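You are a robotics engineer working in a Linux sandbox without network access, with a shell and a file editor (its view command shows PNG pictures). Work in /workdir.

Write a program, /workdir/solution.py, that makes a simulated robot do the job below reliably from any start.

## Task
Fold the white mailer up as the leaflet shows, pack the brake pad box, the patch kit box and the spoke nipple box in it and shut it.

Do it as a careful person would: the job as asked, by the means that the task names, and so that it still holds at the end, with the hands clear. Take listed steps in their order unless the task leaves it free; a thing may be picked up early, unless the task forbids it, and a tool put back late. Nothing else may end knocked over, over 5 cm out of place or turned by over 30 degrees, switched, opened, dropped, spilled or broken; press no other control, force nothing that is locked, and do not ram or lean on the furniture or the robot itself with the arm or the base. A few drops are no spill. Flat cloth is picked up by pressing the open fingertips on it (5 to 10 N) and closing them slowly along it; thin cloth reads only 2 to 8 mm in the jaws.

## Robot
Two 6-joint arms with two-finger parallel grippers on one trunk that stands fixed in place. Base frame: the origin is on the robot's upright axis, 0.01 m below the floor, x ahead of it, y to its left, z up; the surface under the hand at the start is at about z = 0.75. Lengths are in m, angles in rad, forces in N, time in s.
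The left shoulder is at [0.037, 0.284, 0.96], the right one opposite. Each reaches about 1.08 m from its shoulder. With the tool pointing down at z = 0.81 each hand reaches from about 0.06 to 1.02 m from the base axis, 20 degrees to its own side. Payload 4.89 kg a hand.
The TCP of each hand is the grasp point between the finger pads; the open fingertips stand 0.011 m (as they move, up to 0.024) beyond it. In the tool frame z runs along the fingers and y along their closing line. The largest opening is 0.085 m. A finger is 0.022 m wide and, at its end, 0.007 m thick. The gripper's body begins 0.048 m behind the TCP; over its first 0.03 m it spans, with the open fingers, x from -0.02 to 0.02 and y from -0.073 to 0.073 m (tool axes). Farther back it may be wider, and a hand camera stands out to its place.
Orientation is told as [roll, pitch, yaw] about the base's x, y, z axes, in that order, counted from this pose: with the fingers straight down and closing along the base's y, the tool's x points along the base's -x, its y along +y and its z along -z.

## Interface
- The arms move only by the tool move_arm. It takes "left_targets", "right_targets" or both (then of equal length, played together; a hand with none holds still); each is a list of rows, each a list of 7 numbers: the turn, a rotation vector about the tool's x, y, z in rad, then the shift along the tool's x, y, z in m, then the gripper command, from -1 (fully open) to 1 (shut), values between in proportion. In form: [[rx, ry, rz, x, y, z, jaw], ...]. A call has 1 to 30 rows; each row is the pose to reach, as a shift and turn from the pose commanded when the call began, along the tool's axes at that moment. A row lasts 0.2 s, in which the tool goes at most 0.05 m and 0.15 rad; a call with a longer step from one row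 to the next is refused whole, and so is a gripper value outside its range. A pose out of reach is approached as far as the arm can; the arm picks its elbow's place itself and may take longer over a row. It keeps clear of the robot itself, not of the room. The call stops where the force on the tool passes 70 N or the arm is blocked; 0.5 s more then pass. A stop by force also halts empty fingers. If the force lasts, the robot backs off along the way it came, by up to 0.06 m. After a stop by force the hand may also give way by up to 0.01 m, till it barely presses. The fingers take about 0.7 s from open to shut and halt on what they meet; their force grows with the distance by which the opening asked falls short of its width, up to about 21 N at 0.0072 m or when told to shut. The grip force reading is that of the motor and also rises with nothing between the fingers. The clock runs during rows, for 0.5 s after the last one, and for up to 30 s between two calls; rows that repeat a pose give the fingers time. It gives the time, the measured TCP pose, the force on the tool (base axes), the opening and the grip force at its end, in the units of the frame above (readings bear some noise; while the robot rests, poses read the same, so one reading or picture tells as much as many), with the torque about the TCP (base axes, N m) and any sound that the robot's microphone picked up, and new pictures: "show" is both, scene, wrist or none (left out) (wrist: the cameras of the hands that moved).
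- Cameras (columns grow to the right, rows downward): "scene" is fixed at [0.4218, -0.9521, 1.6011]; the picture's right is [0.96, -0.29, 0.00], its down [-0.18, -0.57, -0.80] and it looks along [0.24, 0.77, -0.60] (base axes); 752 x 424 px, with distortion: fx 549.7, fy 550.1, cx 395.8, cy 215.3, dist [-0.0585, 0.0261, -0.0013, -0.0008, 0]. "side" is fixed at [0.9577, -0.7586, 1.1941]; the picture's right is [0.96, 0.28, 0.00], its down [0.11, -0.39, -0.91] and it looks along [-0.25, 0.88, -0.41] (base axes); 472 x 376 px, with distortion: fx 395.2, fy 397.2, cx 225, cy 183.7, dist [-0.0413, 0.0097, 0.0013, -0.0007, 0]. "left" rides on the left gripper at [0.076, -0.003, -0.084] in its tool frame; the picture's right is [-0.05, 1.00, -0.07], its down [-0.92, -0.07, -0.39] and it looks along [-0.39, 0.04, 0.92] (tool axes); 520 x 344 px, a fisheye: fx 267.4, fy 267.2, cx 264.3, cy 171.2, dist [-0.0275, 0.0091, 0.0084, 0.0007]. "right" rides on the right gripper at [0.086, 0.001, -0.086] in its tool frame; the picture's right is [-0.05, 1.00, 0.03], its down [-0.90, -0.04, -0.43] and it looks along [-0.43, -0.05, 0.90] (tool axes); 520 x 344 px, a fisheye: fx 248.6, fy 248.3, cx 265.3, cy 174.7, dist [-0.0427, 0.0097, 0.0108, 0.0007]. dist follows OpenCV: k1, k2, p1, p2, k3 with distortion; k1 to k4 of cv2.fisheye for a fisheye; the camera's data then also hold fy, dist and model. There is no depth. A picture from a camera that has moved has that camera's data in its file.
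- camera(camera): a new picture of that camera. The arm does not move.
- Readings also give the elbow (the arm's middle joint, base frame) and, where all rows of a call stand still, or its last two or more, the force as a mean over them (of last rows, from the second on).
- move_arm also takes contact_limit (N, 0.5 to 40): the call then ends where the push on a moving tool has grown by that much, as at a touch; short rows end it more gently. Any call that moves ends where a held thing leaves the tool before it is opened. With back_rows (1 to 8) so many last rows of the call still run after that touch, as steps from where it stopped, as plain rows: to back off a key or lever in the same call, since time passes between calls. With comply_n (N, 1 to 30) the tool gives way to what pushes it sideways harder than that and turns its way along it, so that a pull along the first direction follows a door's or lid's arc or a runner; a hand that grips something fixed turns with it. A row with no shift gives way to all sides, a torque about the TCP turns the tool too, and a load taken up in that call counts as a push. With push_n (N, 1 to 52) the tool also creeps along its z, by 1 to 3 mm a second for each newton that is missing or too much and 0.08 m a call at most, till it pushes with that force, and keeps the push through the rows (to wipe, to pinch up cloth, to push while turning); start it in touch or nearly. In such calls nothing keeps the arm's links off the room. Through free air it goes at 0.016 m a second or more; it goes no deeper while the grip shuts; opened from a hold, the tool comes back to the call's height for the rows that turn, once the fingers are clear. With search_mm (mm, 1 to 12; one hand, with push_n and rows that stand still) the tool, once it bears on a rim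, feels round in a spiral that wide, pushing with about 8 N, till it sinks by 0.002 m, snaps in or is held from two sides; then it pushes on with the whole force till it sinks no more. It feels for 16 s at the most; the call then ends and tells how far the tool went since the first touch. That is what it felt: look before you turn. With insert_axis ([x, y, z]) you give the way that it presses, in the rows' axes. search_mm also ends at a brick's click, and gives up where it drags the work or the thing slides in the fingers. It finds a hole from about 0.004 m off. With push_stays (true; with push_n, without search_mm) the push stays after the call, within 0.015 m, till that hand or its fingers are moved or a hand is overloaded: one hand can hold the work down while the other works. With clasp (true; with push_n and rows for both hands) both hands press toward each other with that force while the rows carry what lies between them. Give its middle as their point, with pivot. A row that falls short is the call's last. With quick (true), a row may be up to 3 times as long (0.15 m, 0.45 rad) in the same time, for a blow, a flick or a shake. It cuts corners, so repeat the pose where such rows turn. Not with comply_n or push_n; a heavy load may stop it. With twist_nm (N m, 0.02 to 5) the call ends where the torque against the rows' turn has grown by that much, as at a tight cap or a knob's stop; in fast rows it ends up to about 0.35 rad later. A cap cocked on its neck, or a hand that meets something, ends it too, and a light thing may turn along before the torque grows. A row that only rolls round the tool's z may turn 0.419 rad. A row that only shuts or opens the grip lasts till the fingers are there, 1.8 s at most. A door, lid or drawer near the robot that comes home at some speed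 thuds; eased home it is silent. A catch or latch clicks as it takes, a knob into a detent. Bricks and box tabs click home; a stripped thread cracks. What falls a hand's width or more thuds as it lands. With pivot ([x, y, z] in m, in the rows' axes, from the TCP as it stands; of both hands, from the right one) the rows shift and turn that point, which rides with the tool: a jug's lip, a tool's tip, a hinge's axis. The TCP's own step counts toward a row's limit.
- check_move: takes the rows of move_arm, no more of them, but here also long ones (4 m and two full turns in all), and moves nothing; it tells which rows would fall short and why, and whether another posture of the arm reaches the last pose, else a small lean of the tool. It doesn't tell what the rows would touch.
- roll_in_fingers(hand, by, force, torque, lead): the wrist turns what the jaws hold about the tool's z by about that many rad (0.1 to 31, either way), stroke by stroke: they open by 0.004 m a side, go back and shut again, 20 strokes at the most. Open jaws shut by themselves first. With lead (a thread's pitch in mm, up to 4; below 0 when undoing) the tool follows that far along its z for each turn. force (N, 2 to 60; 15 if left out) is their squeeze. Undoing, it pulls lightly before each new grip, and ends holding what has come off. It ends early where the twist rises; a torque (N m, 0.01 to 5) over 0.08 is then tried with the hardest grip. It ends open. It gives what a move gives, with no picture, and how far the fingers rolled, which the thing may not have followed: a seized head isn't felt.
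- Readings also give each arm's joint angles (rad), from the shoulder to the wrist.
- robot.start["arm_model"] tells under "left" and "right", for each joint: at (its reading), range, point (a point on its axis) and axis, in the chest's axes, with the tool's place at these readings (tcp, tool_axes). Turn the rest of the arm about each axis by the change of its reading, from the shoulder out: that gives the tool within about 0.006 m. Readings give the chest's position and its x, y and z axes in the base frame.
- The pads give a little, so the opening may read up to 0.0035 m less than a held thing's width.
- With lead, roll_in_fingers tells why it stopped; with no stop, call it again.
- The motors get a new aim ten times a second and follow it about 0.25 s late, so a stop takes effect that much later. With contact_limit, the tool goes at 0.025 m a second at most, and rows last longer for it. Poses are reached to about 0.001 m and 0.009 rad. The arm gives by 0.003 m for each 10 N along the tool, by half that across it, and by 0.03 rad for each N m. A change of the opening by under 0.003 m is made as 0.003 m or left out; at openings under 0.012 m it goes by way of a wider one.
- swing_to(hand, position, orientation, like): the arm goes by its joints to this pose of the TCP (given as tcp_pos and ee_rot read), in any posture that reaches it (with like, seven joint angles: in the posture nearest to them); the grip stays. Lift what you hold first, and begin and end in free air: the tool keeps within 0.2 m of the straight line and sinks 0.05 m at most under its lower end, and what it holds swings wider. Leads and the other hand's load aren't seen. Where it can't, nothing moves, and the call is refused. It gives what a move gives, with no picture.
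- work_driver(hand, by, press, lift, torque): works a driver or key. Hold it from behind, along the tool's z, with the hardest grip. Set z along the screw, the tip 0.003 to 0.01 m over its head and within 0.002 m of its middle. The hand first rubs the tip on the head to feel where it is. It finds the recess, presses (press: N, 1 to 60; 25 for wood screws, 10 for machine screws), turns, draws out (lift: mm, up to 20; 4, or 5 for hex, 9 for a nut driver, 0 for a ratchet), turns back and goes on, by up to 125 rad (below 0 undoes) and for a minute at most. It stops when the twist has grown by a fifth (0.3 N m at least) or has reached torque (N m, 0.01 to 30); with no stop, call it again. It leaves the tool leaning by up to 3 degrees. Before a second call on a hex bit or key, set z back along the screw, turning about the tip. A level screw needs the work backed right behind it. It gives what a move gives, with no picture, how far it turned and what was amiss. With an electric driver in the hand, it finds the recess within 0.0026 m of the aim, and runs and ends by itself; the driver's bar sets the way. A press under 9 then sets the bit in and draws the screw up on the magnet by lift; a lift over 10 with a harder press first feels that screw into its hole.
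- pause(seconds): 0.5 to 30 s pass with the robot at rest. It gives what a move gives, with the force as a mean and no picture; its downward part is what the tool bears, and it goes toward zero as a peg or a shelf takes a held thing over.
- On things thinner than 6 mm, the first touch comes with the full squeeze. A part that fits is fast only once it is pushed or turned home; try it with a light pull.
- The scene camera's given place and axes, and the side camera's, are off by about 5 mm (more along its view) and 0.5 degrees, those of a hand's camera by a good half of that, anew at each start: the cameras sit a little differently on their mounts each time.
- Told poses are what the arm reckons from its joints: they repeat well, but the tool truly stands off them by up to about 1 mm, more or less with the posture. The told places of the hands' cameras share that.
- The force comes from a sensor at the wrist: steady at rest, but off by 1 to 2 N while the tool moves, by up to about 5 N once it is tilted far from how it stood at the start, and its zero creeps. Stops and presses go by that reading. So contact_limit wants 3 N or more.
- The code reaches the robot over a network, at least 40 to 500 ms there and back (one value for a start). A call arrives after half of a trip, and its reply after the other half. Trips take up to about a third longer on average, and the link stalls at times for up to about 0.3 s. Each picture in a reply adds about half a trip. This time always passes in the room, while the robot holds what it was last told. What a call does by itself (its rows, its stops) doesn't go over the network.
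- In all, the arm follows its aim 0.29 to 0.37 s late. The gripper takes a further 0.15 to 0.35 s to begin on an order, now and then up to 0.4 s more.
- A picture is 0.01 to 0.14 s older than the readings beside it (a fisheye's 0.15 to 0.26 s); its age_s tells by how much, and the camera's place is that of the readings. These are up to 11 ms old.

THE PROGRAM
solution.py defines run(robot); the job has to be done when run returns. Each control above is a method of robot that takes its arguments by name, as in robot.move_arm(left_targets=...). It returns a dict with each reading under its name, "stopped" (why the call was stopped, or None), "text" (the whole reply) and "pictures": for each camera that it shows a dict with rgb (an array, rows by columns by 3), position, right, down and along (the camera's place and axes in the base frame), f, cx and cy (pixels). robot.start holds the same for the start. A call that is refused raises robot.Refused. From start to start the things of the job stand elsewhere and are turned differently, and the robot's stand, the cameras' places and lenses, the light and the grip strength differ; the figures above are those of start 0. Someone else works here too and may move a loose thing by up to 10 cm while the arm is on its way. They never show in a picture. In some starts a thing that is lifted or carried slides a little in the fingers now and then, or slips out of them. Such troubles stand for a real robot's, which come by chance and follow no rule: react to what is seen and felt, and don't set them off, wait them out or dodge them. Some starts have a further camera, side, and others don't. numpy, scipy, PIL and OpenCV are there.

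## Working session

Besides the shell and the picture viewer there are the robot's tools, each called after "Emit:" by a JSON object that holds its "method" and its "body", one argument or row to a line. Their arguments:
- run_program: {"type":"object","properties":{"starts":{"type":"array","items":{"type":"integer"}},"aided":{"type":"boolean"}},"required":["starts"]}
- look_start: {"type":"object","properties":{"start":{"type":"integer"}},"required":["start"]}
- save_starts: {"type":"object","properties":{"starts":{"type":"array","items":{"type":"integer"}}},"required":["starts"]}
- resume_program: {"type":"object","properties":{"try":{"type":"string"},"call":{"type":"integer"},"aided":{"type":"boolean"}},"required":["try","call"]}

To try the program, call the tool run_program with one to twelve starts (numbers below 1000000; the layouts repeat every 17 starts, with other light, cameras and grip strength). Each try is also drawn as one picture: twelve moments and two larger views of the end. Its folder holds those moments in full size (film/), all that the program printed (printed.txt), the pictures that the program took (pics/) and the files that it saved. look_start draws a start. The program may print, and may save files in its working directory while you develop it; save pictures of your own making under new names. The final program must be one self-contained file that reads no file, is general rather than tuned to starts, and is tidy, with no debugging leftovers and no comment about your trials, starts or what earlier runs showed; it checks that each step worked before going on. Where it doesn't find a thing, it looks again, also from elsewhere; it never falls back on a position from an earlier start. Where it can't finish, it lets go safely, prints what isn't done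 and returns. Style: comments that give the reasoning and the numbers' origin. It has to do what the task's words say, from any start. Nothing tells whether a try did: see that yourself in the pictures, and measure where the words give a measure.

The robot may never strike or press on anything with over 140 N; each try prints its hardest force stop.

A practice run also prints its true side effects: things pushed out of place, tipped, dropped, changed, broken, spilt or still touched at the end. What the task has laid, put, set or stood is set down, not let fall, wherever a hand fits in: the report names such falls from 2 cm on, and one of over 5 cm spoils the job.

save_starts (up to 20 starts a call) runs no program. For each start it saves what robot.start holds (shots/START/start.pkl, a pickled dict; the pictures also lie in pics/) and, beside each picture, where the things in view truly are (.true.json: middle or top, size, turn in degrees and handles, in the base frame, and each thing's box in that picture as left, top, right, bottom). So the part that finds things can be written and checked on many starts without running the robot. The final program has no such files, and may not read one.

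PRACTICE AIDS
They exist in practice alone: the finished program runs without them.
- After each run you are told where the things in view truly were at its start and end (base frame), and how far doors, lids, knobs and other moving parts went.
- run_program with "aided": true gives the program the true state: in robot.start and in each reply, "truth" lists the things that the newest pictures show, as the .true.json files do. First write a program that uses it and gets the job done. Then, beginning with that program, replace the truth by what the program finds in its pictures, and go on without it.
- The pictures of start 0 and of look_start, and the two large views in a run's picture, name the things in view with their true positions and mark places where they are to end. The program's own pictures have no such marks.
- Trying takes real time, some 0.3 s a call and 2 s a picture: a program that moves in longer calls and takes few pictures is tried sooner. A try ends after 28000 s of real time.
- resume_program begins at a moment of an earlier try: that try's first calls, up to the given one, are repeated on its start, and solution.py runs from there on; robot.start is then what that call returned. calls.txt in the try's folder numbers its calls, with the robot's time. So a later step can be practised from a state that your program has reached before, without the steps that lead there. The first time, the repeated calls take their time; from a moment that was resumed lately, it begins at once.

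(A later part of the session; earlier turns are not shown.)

```bash
cd /workdir && sed -n 420,900p src/d_job.py
```

```text
        self.arms.travel(s, [backed(behind(60), 85)])
        self.look(s, {**self.leaning(), name: (0, 87, 110)})

    def leaning(self):
        """How the back wall and the lid may stand after a push."""
        return {"back": (62, self.mailer["back"], 95), "lid": (-25, self.mailer["lid"], 20)}

    def fold_ears(self, s):
        """Step 3, on one side. The rising side wall takes an ear the last few degrees."""
        for end in END:
            name = f"{SIDE[s]} {END[end]} ear"
            insist("folding the " + name, lambda attempt: self.fold_ear(s, end, attempt),
                   lambda: self.mailer[name] > 74)

    @staticmethod
    def side_angles(s, outer, top, inner):
        return {f"{SIDE[s]} outer": outer, f"{SIDE[s]} top": top, f"{SIDE[s]} inner": inner}

    def lift_side(self, s):
        """Step 4 begins at the inner wall's cut edge, 134.4 mm from the floor's crease."""
        def pad(point, _=0):            # the side of the shut fingers
            return point + HALF_PAD * s * Y, tool(s, spin=90), 0

        def lift(attempt):
            self.lift_edge(s, vec(0, s * HALF_WIDTH, 0), s * Y, 134.4, pad, -s * Y, 5 + attempt, shrink=1.5)
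            self.look(s, self.side_angles(s, (0, 36, 57), (0, 7, 30), (0, 1, 9)))

        insist(f"lifting the {SIDE[s]} wall", lift, lambda: self.mailer[f"{SIDE[s]} outer"] > 20)

    def erect_back(self, s):
        """Pushes the back wall upright by the lid's wing: a leaning wall lifts its ears, and
        the side walls can't roll over them."""
        def behind(x, z):
            return vec(x - OPEN / 2, s * 110, z), tool(s, spin=90), OPEN

        def push(attempt):
            x, _, z = self.on("lid", vec(215, 0, 0))       # level with the wing's upper edge
            self.arms.go(s, [behind(x + 22, 200), behind(x + 22, min(z - 14, 140))], within=5)
            self.arms.move(s, [behind(48 - 5 * attempt, 140)], step=10, hold=5 + 20 * attempt)
            self.arms.move(s, [behind(95, 140)], step=5)
            self.arms.travel(s, [behind(95, 200)])
            self.mailer["back"] = 85
            self.look(s, self.leaning())

        insist("setting the back wall upright", push, lambda: self.mailer["back"] > 83.5)

    def roll_side(self, s):
        """Stands a side wall up and rolls its inner wall over the ears, between open jaws."""
        arms, gap = self.arms, 52

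        def inner_finger_at(y, z):      # its back pushes the wall's outer face
            return vec(-3, s * (y + FINGER + gap / 2), z), tool(s), gap

        def raising(angle):             # 13 mm past the cut edge, while all three panels are in line
            return inner_finger_at(HALF_WIDTH + FACE + 138 * cos(angle), 134 * sin(angle) - 13.5)

        def tipping(angle):             # 47 mm up the inner wall; two creases share the bend
            return inner_finger_at(HALF_WIDTH - 6.9 * sin(angle / 2) - 47 * sin(angle) + FACE * cos(angle),
                                   66.4 + 6.9 * cos(angle / 2) + 47 * cos(angle) + FACE * sin(angle))

        def astride(z, gap):            # the outer finger runs just clear of the wall's top
            lean = min(6, 0.35 * (gap - 10))
            return vec(-3, s * (94 - 0.4 * gap + (68 - z) * sin(lean)), z), tool(s, out=-lean), gap

        def cradling(angle):            # astride a wall that leans outward
            hinge, axes = vec(0, s * HALF_WIDTH, FACE), tool(s, out=90 - angle)
            return hinge + axes @ tool(s).T @ (astride(60, gap)[0] - hinge), axes, gap

        outer, top, inner = (self.mailer[name] for name in self.side_angles(s, 0, 0, 0))
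        if top + inner < 45:
            path = [raising(a) for a in span(outer - 6, 90, 5)] + [tipping(a) for a in span(0, 90, 7.5)]
        else:                           # it has sprung back, and is bent over already
            path = [cradling(a) for a in span(outer - 5, 90, 5)]
        arms.go(s, [backed(path[0], 110), path[0]], within=3)
        arms.move(s, path, hold=2)
        # The jaws sink astride the wall and close on the way. They lean inward, so that the
        # inner finger lifts the wall as it comes: its tabs would jam on the floor otherwise.
        for _ in range(3):
            if not arms.feel(s, [astride(*p) for p in ((60, 52), (35, 51), (22, 46), (13, 38))], 4, 18):
                arms.move(s, [astride(15 - 0.05 * g, g) for g in span(38, 10, 1.5)], hold=2)
                arms.grip(s, 0)
            if rolled := arms.gap(s) < 13:
                arms.grip(s, 30)
                break
            # Up before open, so that the wall's edge can't wedge itself against a pad.
            arms.move(s, [astride(z, g) for z, g in ((22, 30), (35, 42)) if z > arms.tip(s)[2]]
                      + [astride(60, 52)], step=4)
        arms.go(s, [arms.pose(s, 80 * UP)], within=5)
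        return rolled

    def seat_side(self, s):
        """Presses on the wall's top, 68 mm up, until both tabs click into the floor's slots."""
        arms = self.arms
        arms.go(s, [(vec(-3, s * 87, 80), tool(s), 0)] * 4)
        for z in (59, 55, 51):          # about 20, 30 and 40 N
            arms.move(s, [(vec(-3, s * 87, z), tool(s), 0)], step=2, hold=3)
            if arms.heard.count("click") >= 2:
                break
        arms.travel(s, [arms.pose(s, 50 * UP)])

    def latched(self, s):
        """A side wall stays upright and doubled over only if its tabs hold it."""
        outer, top, inner = (self.mailer[name] for name in self.side_angles(s, 0, 0, 0))
        return outer > 85 and top + inner > 165

    def close_side(self, s):
        """The rest of step 4, and step 5, on one side."""
        def roll(_):
            self.erect_back(s)
            self.arms.heard = ""
            if self.roll_side(s):
                self.seat_side(s)
            if "click" in self.arms.heard:
                angles = self.side_angles(s, (75, 90, 93), (87, 90, 93), (87, 90, 93))
            else:
                angles = self.side_angles(s, (30, 52, 93), (0, 40, 93), (0, 55, 99))
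            self.look(s, {**angles, **self.leaning()})

        insist(f"rolling the {SIDE[s]} wall in", roll, lambda: self.latched(s))

    def fold_tray(self):
        """While one hand works on its own side, the other one holds the front wall."""
        self.raise_walls()
        self.square_up()
        for s, steps in ((LEFT, [self.fold_ears]), (RIGHT, [self.fold_ears, self.lift_side]),
                         (LEFT, [self.lift_side, self.close_side]), (RIGHT, [self.close_side])):
            self.hold_front(-s)
            self.look(s, {"front": (84, 90, 96), **self.leaning()})
            for step in steps:
                step(s)
            self.let_go(-s, 35)
            self.look(-s, {"front": (70, 88, 96), **self.leaning()})


class Packer(Bench):
    """Sets the cartons side by side on the floor, lengthwise from front to back."""

    def outline(self, parts):
        """Points on the parts' edges, in the mailer's frame."""
        return (edges_of(parts)[0] - self.arms.origin) @ self.arms.frame

    def obstacles(self, name):
        others = [carton_parts(carton) for other, carton in self.cartons.items() if carton and other != name]
        return np.vstack([self.outline(parts) for parts in (mailer_parts(self.mailer), *others)])

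    def inspect(self, s, names):
        """Looks straight down into the tray, so that the walls hide none of the floor."""
        self.arms.travel(s, [(vec(0, 0, 150), tool(s), OPEN)])
        view = self.view(s)
        self.adopt(track_mailer([view], self.mailer, {}) or self.mailer)
        return self.spot(s, names, view)

    def grasp_pose(self, s, name):
        """A pose astride the carton's width that is in reach and has room, or None.

        The wrist leans 8 degrees toward the camera, which later keeps it off the open lid.
        The fingers pass the carton by 7 mm a side, and their corners the table by 2 mm.
        """
        carton = self.cartons[name]
        x, y, turn = self.local(carton)
        obstacles = self.obstacles(name)
        swing = (s * turn + 120) % 180 - 120        # camera to the front or to the outside
        for extra, near in product((0, -180 * np.sign(swing)), (8, 0)):
            pose = vec(x, y, 5.5), tool(s, near=near, swing=swing + extra), carton["width"] + 14
            way = [(pose[0] + height * UP, *pose[1:]) for height in span(95, 0, 20)]
            if not any(touches(step, obstacles) for step in way) and self.arms.reaches(s, way):
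                return pose
        return None

    def squeeze(self, s, width):
        """Closes on a carton with 0.7 to 4 N, which carries its weight of 0.2 to 0.5 N.

        Jaws that are asked for 1 mm less than its width drive on hard enough to crush it.
        So they creep up on it, by way of a wider opening since they make no step under 3 mm.
        They go in whole mm from where they last halted, so a touch that is too light to hold
        is given time to fade: what is left of it would add to the next step.
        """
        arms, gap = self.arms, width + 2.25
        while gap > width - 3.5:
            arms.move(s, [arms.pose(s, gap=gap + 4.5)] * 3 + [arms.pose(s, gap=gap)], hold=1)
            force = arms.grip_force(s)
            if force > 0.68:
                return True
            gap -= 0.05 if force > 0.17 else 0.25
        return False

    def pick(self, s, name):
        """Takes hold of a carton, looking again from close by since it may have been moved."""
        arms = self.arms
        # Each stage has its height, and how far sideways the hand may still go on the way there.
        for height, drift in ((95, np.inf), (28, 20), (0, 6)):
            pose = self.grasp_pose(s, name)
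            if pose is None or np.linalg.norm((pose[0] - arms.tip(s))[:2]) > drift:
                return False
            if height:
                arms.go(s, [(pose[0] + height * UP, *pose[1:])], within=height / 15)
                if not self.spot(s, [name]):
                    return False
        arms.feel(s, [pose])
        size = {key: self.cartons[name][key] for key in ("length", "width")}
        held = arms.tip(s)[2] < 10 and self.squeeze(s, size["width"])
        self.sizes[name] = size if held else None
        return held

    def place(self, s, name, side, room):
        """Carries the held carton in over the side wall and sets it down by touch.

        side: LEFT, RIGHT or 0 for the middle; room: how far from the middle its inner edge
        is to lie. The hand is too wide to stand near a wall, so there it leans 20 degrees
        toward the middle and sets the carton on that edge.
        """
        arms, width = self.arms, self.cartons[name]["width"]
        tip, axes, gap = arms.pose(s)
        square = tool(s, near=np.degrees(np.arccos(min(1, -axes[2, 2]))))
        path = [(tip + 30 * UP, axes, gap)]
        if tip[0] > 0:                              # round the lid's wing
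            path += [(vec(tip[0], s * max(s * tip[1], 255), 35), axes, gap),
                     (vec(0, s * 255, 35), square, gap)]
        lean = about(X, 20 * side)
        # 3 mm behind the middle, since the flap is to come down inside the front wall.
        goal = vec(3, side * room, BOARD) + lean @ vec(0, side * width / 2, tip[2])
        path += [(vec(0, s * 160, 90), square, gap), (vec(3, 0, 90), square, gap)]
        if arms.move(s, path, step=25, hold=1, laden=True):     # it slipped: lower what may be left
            arms.feel(s, [arms.pose(s, (tip - arms.tip(s)) * UP)])
            return
        arms.anchor(s)
        arms.move(s, [(goal + 80 * UP, lean @ square, gap)])
        arms.feel(s, [(goal - 1.5 * UP, lean @ square, gap)], limit=3.5)
        if arms.tip(s)[2] > goal[2] + 22:           # caught on a wall: back to the table for a new hold
            arms.move(s, [(goal + 80 * UP, lean @ square, gap)] + path[::-1], step=25)
            arms.feel(s, [(tip, axes, gap)])

    def release(self, s):
        """Opens the jaws just enough to come free, and rises."""
        arms = self.arms
        arms.grip(s, min(arms.pose(s)[2] + 7, OPEN))
        rise = max(98 - arms.pose(s)[0][2], 0) * UP
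        arms.travel(s, [arms.pose(s, 0.2 * rise), arms.pose(s, rise)], step=15)

    def shove(self, s, name, goal):
        """Slides a carton to an x and y, with the shut fingers pressing lightly on its top."""
        arms, carton, axes = self.arms, self.cartons[name], tool(s, near=8)
        x, y, _ = self.local(carton)
        top = vec(x, y - 6 * np.sign(y), carton["z"] + carton["height"] - self.mailer["z"])
        arms.go(s, [(top + 110 * UP, axes, 0)] * 4 + [(top + 8 * UP, axes, 0)])
        arms.feel(s, [(top - 5 * UP, axes, 0)], step=1, limit=3.5)
        down = -0.8 * UP        # some 2 N, since the hand has eased off after the touch
        arms.move(s, [arms.pose(s, down), arms.pose(s, down + (goal[0] - x, goal[1] - y, 0))], step=3, hold=1)
        arms.travel(s, [arms.pose(s, 90 * UP), arms.pose(s, 110 * UP, OPEN)])

    def clearing(self, s, name):
        """A place near a carton that leaves the fingers more room."""
        place, obstacles = vec(*self.local(self.cartons[name])[:2]), self.obstacles(name)[:, :2]
        return max((place + 40 * vec(cos(angle), sin(angle)) for angle in range(0, 360, 20)),
                   key=lambda p: min(np.linalg.norm(obstacles - p, axis=1).min(), 90)
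                   - 0.2 * np.linalg.norm(p - (0, s * 250)))

    def fetch(self, name, side, room):
        """Brings one carton into the tray, whatever happens to it on the way."""
        s = None
        for _ in range(9):      # each round begins with where the carton was last seen
            self.survey([name])
            carton = self.cartons[name]
            nearer = LEFT if self.local(carton)[1] > 0 else RIGHT
            if s and (s != nearer or self.inside(carton)):
                self.park(s)
            if self.inside(carton):
                return
            s = nearer
            if self.grasp_pose(s, name) is None:
                self.shove(s, name, self.clearing(s, name))
            else:
                if self.pick(s, name):
                    self.place(s, name, side, room)
                self.release(s)
            over_tray = np.abs(self.arms.tip(s)[:2]).max() < 90
            if not (self.inspect if over_tray else self.spot)(s, [name]):
                self.park(s)
        raise GiveUp(f"packing the {name} didn't work")

    def in_the_way(self, carton, side, room):
        """Whether a carton lies where the flap, a wing or the last carton has to come down.
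        The limits give the flap 3 mm of play, and the wings 1 mm."""
        x, y, _ = self.outline(carton_parts(carton)).T
        return x.min() < -49 or np.abs(y).max() > 79.5 or (side and (side * y).min() < room - 4)

    def pack(self):
        # The outer two leave room for the last carton, and for a finger to open on either side.
        room = list(self.cartons.values())[-1]["width"] / 2 + FINGER + 4.5
        for name, side in zip(CARTONS, (LEFT, RIGHT, 0)):
            self.fetch(name, side, room)
            s = side or RIGHT
            for _ in range(2):
                carton = self.cartons[name]
                if carton and self.in_the_way(carton, side, room):
                    # Shut fingers on the side wall, to the front of the wing that is still flat.
                    self.pin(-s, (vec(-20, -s * 96, 72), tool(-s, out=23, spin=90), 0), 26)
                    self.shove(s, name, (3, side * (room - 1 + carton["width"] / 2)))
                    self.let_go(-s)
                    self.park(-s)
                    self.inspect(s, [name])
                    self.park(s)


class Shutter(Bench):
    """Steps 6 and 7 of the leaflet: wings and flap bent, lid shut with the flap inside."""

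    @staticmethod
    def on_lid(opening, point):
        """A point given from the lid's hinge, x out of its top and z along it, with the lid
        open by this angle."""
        return vec(HALF_DEPTH + 0.5, 0, WALL + FACE) + about(Y, opening - 90) @ point

    def opening(self):
        """The lid's angle against the level."""
        return 180 - self.mailer["back"] - self.mailer["lid"]

    def flap_grip(self, s, opening, angle, gap=0):
        """Jaws astride the flap that is bent by this angle, the tips 15 mm from its crease."""
        tip = self.on_lid(opening, vec(0, s * 25, LID) + about(Y, -angle) @ (15 * UP))
        return tip, about(Y, opening - 90 - angle) @ tool(s, out=30, spin=90), gap

    def bend_flap(self, s):
        """Bends the flap by 120 degrees only: its spring against the front wall is all that
        keeps the lid shut. The lid tips back meanwhile to keep the wrist off the table."""
        arms, opening = self.arms, self.opening()
        start = self.flap_grip(s, opening, self.mailer["flap"], 40)
        arms.go(s, [arms.pose(s, 90 * UP), backed(start, 75)], within=5)
        arms.go(s, [start])
        arms.grip(s, 0)
        arms.move(s, [self.flap_grip(s, opening + (128 - opening) * a / 120, a)
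                      for a in span(self.mailer["flap"], 120, 7)], hold=3)
        arms.move(s, [self.flap_grip(s, 128 - 38 * k, 120 - 54 * k) for k in span(0, 1, 0.12)])
        arms.grip(s, 30)
        arms.travel(s, [backed(arms.pose(s), 65)])
        self.look(s, {"lid": (-30, -8, 10), "flap": (0, 63, 90)})

    def bend_wing(self, s, attempt):
        """Turns a wing inward by its tip, then folds it onto the lid between the jaws."""
        arms, name = self.arms, SIDE[s] + " wing"
        # The other wing is in the way at the side while flat, and at the front once it is bent.
        by_front = self.mailer[SIDE[-s] + " wing"] < 60
        (self.hold_front if by_front else self.hold_side)(-s)
        self.look(s, {"lid": (-30, self.mailer["lid"], 15)})
        lid = about(Y, self.opening() - 90)
        crease = self.on_lid(self.opening(), vec(0, s * HALF_LID, 48))
        out, inward, axes, gap = s * Y, -lid[:, 0], lid @ tool(s, out=62, spin=90), 42

        def way(angle):
            return out * cos(angle) + inward * sin(angle)

        def pinching(angle, gap=0):     # the tips 15 mm from the crease
            return crease + 15 * way(angle), about(np.cross(out, inward), angle) @ axes, gap

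        def pushing(angle):             # the back of the front finger on the wing's outside
            touch = crease + 42 * way(angle) - FACE * way(angle + 90)
            return touch - (gap / 2 + FINGER) * inward + 5 * out, axes, gap

        def astride(depth, gap):        # the rear finger stays on the lid's outside
            return crease - depth * out + (gap / 2 - 3) * inward, axes, gap

        arms.travel(s, [(vec(40, s * 220, 200), tool(s, out=50, spin=90), 40)])
        if self.mailer[name] < 30:
            arms.go(s, [backed(pinching(0, 40), 75), pinching(0, 40)])
            arms.grip(s, 0)
            arms.move(s, [pinching(a) for a in span(0, 85, 7)], hold=2)
            arms.move(s, [pinching(a) for a in span(85, 48, 7)])
            arms.grip(s, 30)
            arms.travel(s, [backed(pinching(48, 30), 65)])
        arms.go(s, [backed(pushing(20), 30), pushing(25)])
        arms.move(s, [pushing(a) for a in span(30, 95, 7)])
        # A last gap of 15 mm bends it by 163 degrees, from which it springs back to square.
        arms.move(s, [astride(*p) for p in ((15, 40), (28, 36), (36, 26), (38, 15))],
                  step=5, hold=4 + 5 * attempt)
        # The jaws open wider than the wing is long, or it wedges between them like a barb.
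        arms.move(s, [astride(38, 72)], step=4, hold=1)
        arms.travel(s, [backed(arms.pose(s), 90)], step=10)
        self.let_go(-s, 35 if by_front else None)
        self.park(-s)
        self.look(s, {"lid": (-30, self.mailer["lid"], 10), name: (0, 91, 108)})

    def bend_wings(self):
        """A wing's rounded rear edge leads it into the tray, if it is within 10 degrees of square."""
        for s in SIDE:
            name = SIDE[s] + " wing"
            self.look(s, {name: (0, self.mailer[name], 108)})
            insist("bending the " + name, partial(self.bend_wing, s), lambda: self.mailer[name] > 83)

    def pressing(self, s, opening, setback, near=-6, gap=62):
        """Open jaws with the rear fingertip on the lid, this far back from its front edge."""
        point = self.on_lid(opening, vec(FACE, 0, LID - setback))
        return point - gap / 2 * vec(cos(near), 0, sin(near)), tool(s, near=near, spin=90), gap

    def close_lid(self, s):
        """Forks the corner of lid and flap with open jaws. The rear finger lowers the lid, and
        the front one tucks the flap under, so that its tip clears the front wall."""
        arms, gap = self.arms, 52

        def pressing(opening, setback, near=0, gap=gap):
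            return self.pressing(s, opening, setback, near, gap)

        def forking(opening, angle):    # the front finger 28 mm down the flap
            across, _, along = about(Y, -angle) @ vec(FACE, 0, 28) - FACE * X
            slant = np.degrees(np.arcsin(-across / gap))
            return pressing(opening, gap * cos(slant) - along, slant - opening)

        opening = self.opening()
        start = pressing(opening + 5, 13, gap=OPEN)
        arms.go(s, [arms.pose(s, 70 * UP), backed(start, 90), start])
        lowering = [pressing(a, np.interp(a, (38, 85), (26, 13)), np.interp(a, (38, 70), (-9, 0)), OPEN)
                    for a in span(opening, 38, 5)]
        if arms.feel(s, lowering, limit=12):    # the lid takes 2 N, so a wing has caught on a wall
            return arms.travel(s, [arms.pose(s, 90 * UP)], step=10)
        arms.move(s, [pressing(38, 26, -9, g) for g in span(OPEN, gap, 1.5)], hold=2)
        # The tip passes the wall with the lid 31 degrees open, if bent by more than 106.
        arms.move(s, [forking(38, a) for a in span(self.mailer["flap"], 116, 4)])
        arms.move(s, [forking(a, np.interp(a, (19, 26), (108, 116))) for a in span(38, 19, 2)])
        # The rear finger stays at its spot, for a sliding one would drag the box along.
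        setback = 50.6
        arms.move(s, [pressing(19, setback, near, 59 - near / 2) for near in span(14, -6, 4)])
        self.press_lid(s, 19, setback, force=8)

    def press_lid(self, s, opening, setback, force):
        """Presses the lid home by touch, lets its crease settle, and leaves it gently."""
        self.arms.feel(s, [self.pressing(s, a, setback) for a in span(opening, -6, 1.5)], limit=force)
        self.arms.wait(5)
        self.arms.travel(s, [self.arms.pose(s, 12 * UP)], step=2)
        self.arms.travel(s, [self.arms.pose(s, 70 * UP)], step=15)

    def shut_lid(self, s, attempt):
        if attempt and self.opening() > 75:     # it has sprung wide open again
            self.bend_wings()
        self.hold_side(-s)
        opening = self.opening()
        if opening > 30:
            self.close_lid(s)
        else:                           # the flap is inside already
            start = self.pressing(s, opening + 8, 12)
            self.arms.go(s, [backed(start, 70), start])
            self.press_lid(s, opening + 8, 12, 8 + 4 * attempt)
        self.let_go(-s)
        self.park(-s)
        self.look(s, {"lid": (-6, 90, 93), "flap": (5, 88, 110)})

    def shut(self):
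        def flap_poses(s):
            return [backed(self.flap_grip(s, 100, 0), 75), self.flap_grip(s, 128, 120),
                    backed(self.flap_grip(s, 90, 66), 65)]

        s = self.handy(flap_poses, LEFT)
        self.hold_front(-s)
        self.look(s, {"lid": (-30, self.mailer["lid"], 15)})
        insist("bending the flap", lambda _: self.bend_flap(s), lambda: self.mailer["flap"] > 45)
        self.let_go(-s, 35)
        self.park(-s)
        self.bend_wings()
        s = self.handy(lambda s: [(vec(45, s * 25, 250), tool(s, spin=90), OPEN)], LEFT)
        insist("shutting the lid", lambda attempt: self.shut_lid(s, attempt), lambda: self.opening() < 3)


class Job(Folder, Packer, Shutter):
    def withdraw(self):
        """Lets go of everything and raises both hands."""
        for s in SIDE:
            self.arms.anchor(s)
            self.arms.grip(s, min(self.arms.gap(s) + 15, OPEN))
            self.arms.feel(s, [backed(self.arms.pose(s), 100)], limit=20)


def run(robot):
    job = Job(robot)
    steps = [("finding the mailer", job.find_blank), ("folding it", job.fold_tray),
             ("packing it", job.pack), ("shutting it", job.shut)]
    for index, (_, step) in enumerate(steps):
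        try:
            step()
        except (GiveUp, robot.Refused) as reason:
            print(f"Stopped, because {reason}. Not done:", ", ".join(name for name, _ in steps[index:]))
            job.withdraw()
            return
    print("The mailer is folded, packed and shut.")
```

```bash
cd /workdir && cat src/b_view.py
```

```text
# ---------------------------------------------------------------- seeing

class View:
    """One picture of a hand's fisheye camera, prepared for matching edges.

    mount: the shift and turn by which the camera is off its told place.
    blocks: point clouds round the hands, whose images are left out.
    """

    BINS = 12                   # directions of edges, 15 degrees apart

    def __init__(self, picture, hand, mount, blocks):
        self.picture, self.hand, self.mount = picture, hand, mount
        self.rgb = np.ascontiguousarray(picture["rgb"][..., :3], np.uint8)
        # Logarithms make contrast independent of exposure. Hue counts for more than
        # brightness, since wood grain and shadows change only the latter.
        r, g, b = np.log(self.rgb.astype(np.float32) + 20).transpose(2, 0, 1)
        self.tones = np.dstack([(r + g + b) / 3, 1.5 * (r - g), 1.5 * ((r + g) / 2 - b)])
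        covered = (cv2.blur(self.rgb.max(2), (5, 5)) < 8).astype(np.uint8)   # beyond the lens
        for block in blocks:
            ahead = block[(block - self.eye()[0]) @ self.eye()[1][:, 2] > 5]
            if len(ahead):
                outline = cv2.convexHull(self.project(ahead).astype(np.int32))
                cv2.fillConvexPoly(covered, outline, 1)
        covered[[0, -1]] = covered[:, [0, -1]] = 1
        self.clear = cv2.dilate(covered, np.ones((7, 7), np.uint8)) == 0
        self.maps = {}

    def eye(self, mount=None):
        """The camera's place and axes, corrected by its mount's shift and turn."""
        mount = self.mount if mount is None else mount
        axes = np.array([self.picture[k] for k in ("right", "down", "along")], float).T
        place = 1000 * np.array(self.picture["position"]) + axes @ mount[:3]
        return place, axes @ about(mount[3:], 1)

    def project(self, points, mount=None):
        """The pixels of points in the base frame, by OpenCV's fisheye model."""
        place, axes = self.eye(mount)
        local, p = (points - place) @ axes, self.picture
        radius = np.hypot(local[..., 0], local[..., 1]) + 1e-9
        angle = np.arctan2(radius, local[..., 2])
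        scale = angle * np.polyval([*p["dist"][3::-1], 1], np.minimum(angle, 1.5) ** 2) / radius
        return local[..., :2] * scale[..., None] * (p["f"], p["fy"]) + (p["cx"], p["cy"])

    def ground(self, pixel, height):
        """Where a pixel's ray meets a level plane, and how many mm a pixel spans there."""
        p, (place, axes) = self.picture, self.eye()
        way = (np.asarray(pixel) - (p["cx"], p["cy"])) / (p["f"], p["fy"])
        angle = radius = np.hypot(*way) + 1e-9
        for _ in range(5):
            angle = radius / np.polyval([*p["dist"][3::-1], 1], angle ** 2)
        ray = axes @ vec(*way * np.sin(angle) / radius, np.cos(angle))
        distance = (height - place[2]) / min(ray[2], -0.01)
        return place + distance * ray, distance / p["f"]

    def cell(self, pixels):
        """Pixels as array indices. Those outside land on the border, which is never clear."""
        rows, columns = self.clear.shape
        return (np.clip(np.rint(pixels[..., 1]), 0, rows - 1).astype(int),
                np.clip(np.rint(pixels[..., 0]), 0, columns - 1).astype(int))

    def unhidden(self, parts, points):
        """Which of the parts' edge points should show."""
        place, free = self.eye()[0], telling(parts)
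        for slab, axes, origin in parts.values():
            inverse = np.linalg.inv(axes)
            free[free] = ~slab.hides(inverse @ (place - origin), (points[free] - origin) @ inverse.T)
        return free

    def edge_map(self, slack):
        """For each direction and pixel: how surely such an edge runs within slack pixels."""
        if slack in self.maps:
            return self.maps[slack]
        layers = []
        if slack == 0:
            u, v = np.meshgrid(*[np.arange(-7, 8)] * 2)
            for angle in np.arange(self.BINS) * 180 / self.BINS:
                along, across = u * cos(angle) + v * sin(angle), v * cos(angle) - u * sin(angle)
                kernel = across * np.exp(-across ** 2 / 2 - along ** 2 / 18)
                slope = cv2.filter2D(self.tones, -1, kernel / (kernel * across).sum())
                layers.append(np.sqrt((slope ** 2).sum(2)))
            strongest = np.max(layers, axis=0)
            # An edge counts as far as it stands out from the noise and from its surroundings.
            level = 0.006 + np.median(strongest[self.clear]) + cv2.blur(strongest, (11, 11))
            layers = [(g / (strongest + 1e-9)) ** 2 * g ** 3 / (g ** 3 + level ** 3) for g in layers]
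        else:
            disc = cv2.getStructuringElement(cv2.MORPH_ELLIPSE, (2 * slack + 1,) * 2)
            for layer in self.edge_map(0):
                near = cv2.GaussianBlur(cv2.dilate(layer, disc), (0, 0), slack / 2)
                layers.append(near - cv2.blur(near, (41, 41)) - 0.1)   # less what chance gives
        self.maps[slack] = np.array(layers, np.float32) * self.clear
        return self.maps[slack]

    def support(self, points, seconds, slack):
        """For each point of an edge: above 0 if the picture shows it, below if not."""
        pixels = self.project(points)
        way = self.project(seconds) - pixels
        bins = np.rint(np.arctan2(way[..., 1], way[..., 0]) / np.pi * self.BINS).astype(int)
        return self.edge_map(slack)[(bins % self.BINS, *self.cell(pixels))]

    def crossings(self, pixels, normals, reach):
        """The edges that cross each pixel's normal: their offsets and weights."""
        offsets = np.arange(-reach - 2, reach + 3)
        tangents = normals[:, ::-1] * (1, -1)
        profile = 0
        for along in range(-3, 4):
            grid = (pixels + along * tangents)[:, None] + offsets[:, None] * normals[:, None]
            profile += cv2.remap(self.tones, grid.astype(np.float32), None, cv2.INTER_LINEAR,
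                                 borderMode=cv2.BORDER_REPLICATE) / 7
        slope = np.linalg.norm(profile[:, 2:] - profile[:, :-2], axis=2) / 2
        before, peak, after = slope[:, :-2], slope[:, 1:-1], slope[:, 2:]
        found = (peak > before) & (peak >= after)
        shift = found * (after - before) / np.maximum(2 * (2 * peak - before - after), 1e-9)
        level = 0.012 + 0.3 * slope.max(1, keepdims=True)
        return offsets[2:-2] + shift, found * peak ** 3 / (peak ** 3 + level ** 3)


def match(views, parts, slack=1):
    """How well the pictures bear out these parts' edges: the sum and the number of points."""
    points, seconds = edges_of(parts)
    total = count = 0
    for view in views:
        free = view.unhidden(parts, points)
        support = view.support(points[free], seconds[free], slack)
        total, count = total + support.sum(), count + np.count_nonzero(support)
    return total, count


def search(views, shape, state, reach, step, turns, bonus=None):
    """A shape's best place on a grid round its present one, for the given turns about z.

    A pixel spans about 1.25 mm, and the slack bridges half a step of the grid.
    """
    shifts = np.array(list(product(span(-reach, reach, step), span(-reach, reach, step), [0])))
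    best, slack = (-np.inf,), int(np.ceil(step / 2.5))
    for yaw in state["yaw"] + turns:
        parts = shape({**state, "yaw": yaw})
        points, seconds = edges_of(parts)
        scores = 0
        for view in views:
            chosen = np.flatnonzero(view.unhidden(parts, points))[::len(points) // 400 + 1]
            scores += view.support(points[chosen] + shifts[:, None],
                                   seconds[chosen] + shifts[:, None], slack).sum(1)
            if bonus:
                scores += bonus(parts, shifts)
        best = max(best, (scores.max(), *shifts[scores.argmax(), :2], yaw))
    return {**state, "x": state["x"] + best[1], "y": state["y"] + best[2], "yaw": best[3]}


def refine(views, shape, state, spreads, widths=(3, 2, 1.3, 1), calibrate=False):
    """Draws a shape's edges onto the nearest ones in the pictures, by least squares.

    spreads: the entries of the state that may change, and by about how much.
    widths: how near, in pixels, an edge has to be to count, round by round.
    calibrate: also correct the cameras' mounts, which are off by about 3 mm and 0.3 degrees.
    """
    prior, state, keys = state, dict(state), list(spreads)
    mounts = {view.hand: view.mount for view in views} if calibrate else {}
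    stiffness = np.array([*spreads.values(), *[3, 3, 3, 0.3, 0.3, 0.3] * len(mounts)]) ** -2.0
    for width in widths:
        parts = shape(state)
        points, seconds = edges_of(parts)
        nudged = [edges_of(shape({**state, key: state[key] + 0.1}))[0] for key in keys]
        slopes, offsets, weights = [], [], []
        for view in views:
            free = view.unhidden(parts, points) & view.clear[view.cell(view.project(points))]
            if not free.any():
                continue
            pixels = view.project(points[free])
            normals = (view.project(seconds[free]) - pixels)[:, ::-1] * (-1, 1)
            normals /= np.linalg.norm(normals, axis=1, keepdims=True) + 1e-9
            moved = [view.project(p[free]) for p in nudged]
            moved += [view.project(points[free], mount + nudge) if hand == view.hand else pixels
                      for hand, mount in mounts.items() for nudge in 0.1 * np.eye(6)]
            slopes.append(((np.array(moved) - pixels) * normals).sum(2).T / 0.1)
            offset, weight = view.crossings(pixels, normals, int(3 * width) + 2)
            offsets.append(offset)
            weights.append(weight)
        if not slopes:
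            break
        slopes, offsets, weights = map(np.vstack, (slopes, offsets, weights))
        strayed = np.hstack([[state[key] - prior[key] for key in keys], *mounts.values()])
        change = np.zeros(len(stiffness))
        for _ in range(12):
            pull = weights * np.exp(-0.5 * ((offsets - (slopes @ change)[:, None]) / width) ** 2)
            total = pull.sum(1) + 1e-9
            aim = (pull * offsets).sum(1) / total
            trust = total / (total + 0.3) / (2 * width) ** 2
            change = np.linalg.solve((slopes.T * trust) @ slopes + np.diag(stiffness),
                                     slopes.T @ (trust * aim) - stiffness * strayed)
        for key, value in zip(keys, change):
            state[key] += value
        for mount, value in zip(mounts.values(), change[len(keys):].reshape(-1, 6)):
            mount += value
    return state


def quality(views, parts):
    """The mean support of the edges in view: about 0.5 for a true fit, under 0.2 for a false one."""
    total, count = match(views, parts)
    return total / (count + 10)


def track_mailer(views, state, ranges):
    """The mailer's state from its expected one, or None if it isn't seen.

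    ranges: the folds that were just worked, each with the least and greatest angle to try.
    """
    def score(guess):
        return match(views, mailer_parts(guess), 2)[0]

    def fold_by_fold(guess):
        for _, (name, ends) in product(range(2), ranges.items()):
            guess = max(({**guess, name: angle} for angle in span(*ends, 3)), key=score)
        return guess

    failed = {name: ends[0] for name, ends in ranges.items()}       # a second guess to begin from
    spreads = {name: 6 if name in ranges else 2 for name in PANELS if name != "floor"}
    spreads.update(x=6, y=6, yaw=3)
    fits = []
    # First where it should be; then as far off as someone may have moved it.
    for reach, step, turn in ((12, 3, 4), (120, 6, 36)):
        fit = search(views, mailer_parts, state, reach, step, span(-turn, turn, step / 3))
        fit = max(fold_by_fold(fit), fold_by_fold({**fit, **failed}), key=score)
        fit = refine(views, mailer_parts, fit, spreads)
        fits.append((quality(views, mailer_parts(fit)), fit))
        if fits[-1][0] > 0.33:
            break
    grade, fit = max(fits, key=lambda pair: pair[0])
    return fit if grade > 0.22 else None


# For each carton: its hue and the band round it in degrees, its saturation out of the glare, and
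# its usual length and width. Red has wood and orange cloth for neighbours, so its limits are tight.
CARTONS = {"brake pad box": (357, 24, 0.4, 82, 41),
           "patch kit box": (140, 40, 0.25, 70, 42),
           "spoke nipple box": (220, 35, 0.25, 55, 40)}
CARTON_HEIGHT = 16              # all of these sizes are first guesses, which the fit corrects


def carton_parts(state):
    """A carton lying flat, as its coloured part and the part under its white stripe."""
    axes = about(UP, state["yaw"]) * (state["length"], state["width"], state["height"])
    middle = vec(state["x"], state["y"], state["z"] + state["height"] / 2)
    return {"colour": (CUBE, axes * (1, 0.66, 1), middle - 0.17 * axes[:, 1]),
            "stripe": (CUBE, axes * (1, 0.34, 1), middle + 0.33 * axes[:, 1])}


def find_carton(view, white, name, level, known, size):
    """A carton's state, or None.

    white: the card's colour; level(point): the height it lies at; known: its last state, if any.
    size: its length and width once they are measured, for shadows in the tray would add to them.
    """
    hue, band, saturation, length, width = CARTONS[name]
    smooth = cv2.GaussianBlur(view.rgb, (0, 0), 1)
    hsv = cv2.cvtColor((smooth / white).astype(np.float32), cv2.COLOR_RGB2HSV)
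    in_band = (np.abs((hsv[..., 0] - hue + 180) % 360 - 180) < band) & (smooth.max(2) > 20) & view.clear
    tint = in_band * np.minimum(hsv[..., 1] / saturation, 1)
    top = np.array(list(product(span(-0.4, 0.4, 0.2), (-0.3, 0, 0.3), [0.5])))
    spreads = dict(x=5, y=5, yaw=5, height=1, **{} if size else dict(length=5, width=2.5))

    def painted(parts, shifts):
        """How much more of the colour lies where it belongs than on the stripe, 0 to 1."""
        colour, stripe = (tint[view.cell(view.project(top @ axes.T + origin + shifts[:, None]))]
                          for _, axes, origin in parts.values())
        return colour.mean(1) - stripe.mean(1)

    def seeds(least):
        """Rough fits to the largest patches that have this much of the colour."""
        patches = cv2.morphologyEx(np.uint8(tint >= least), cv2.MORPH_CLOSE, np.ones((5, 5), np.uint8))
        _, _, stats, centres = cv2.connectedComponentsWithStats(patches)
        for patch in 1 + np.argsort(-stats[1:, cv2.CC_STAT_AREA])[:4]:
            point, scale = view.ground(centres[patch], level(None) + CARTON_HEIGHT)
            # The coloured part of a top has 1500 to 2300 square mm, less if partly hidden.
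            if scale < 3 and 150 < stats[patch, cv2.CC_STAT_AREA] * scale ** 2 < 6000:
                seed = dict(size or known or dict(length=length, width=width),
                            x=point[0], y=point[1], z=level(point), yaw=0, height=CARTON_HEIGHT)
                yield search([view], carton_parts, seed, 36, 3, np.arange(0, 360, 6),
                             lambda parts, shifts: 40 * painted(parts, shifts))

    def stretched(fit, end, by):
        return {**fit, "length": fit["length"] + by, "x": fit["x"] + end * by / 2 * cos(fit["yaw"]),
                "y": fit["y"] + end * by / 2 * sin(fit["yaw"])}

    def judged(seed):
        """A score, 0.5 to 0.8 for a true carton, and the refined fit."""
        fit = refine([view], carton_parts, {**seed, "height": CARTON_HEIGHT}, spreads)
        # An end's upper and lower edges are easily taken for each other, so try along the way.
        for end in () if size else (1, -1):
            fit = max((stretched({**fit, "height": CARTON_HEIGHT}, end, by) for by in span(-10, 10, 1)),
                      key=lambda guess: match([view], carton_parts(guess))[0])
        fit = refine([view], carton_parts, fit, spreads, widths=(1.3, 1))
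        parts = carton_parts(fit)
        grade = quality([view], parts)
        oddness = np.abs(vec(fit["length"], fit["width"]) / (length, width) - 1).max()
        if grade < (0.2 if size else 0.27) or oddness > 0.15:       # sizes vary by some percent only
            return 0, None
        return grade + 0.3 * painted(parts, np.zeros((1, 3)))[0], fit

    # Glare washes the colour out, so the last known place is tried whatever its colour,
    # and paler patches are tried if the bright ones yield nothing.
    fits = [judged(search([view], carton_parts, known, 6, 2, span(-4, 4, 2)))] if known else [(0, None)]
    for least in (1, 0.5):
        fits += map(judged, seeds(least))
        score, fit = max(fits, key=lambda pair: pair[0])
        if score > 0.42:
            return fit
    return None
```

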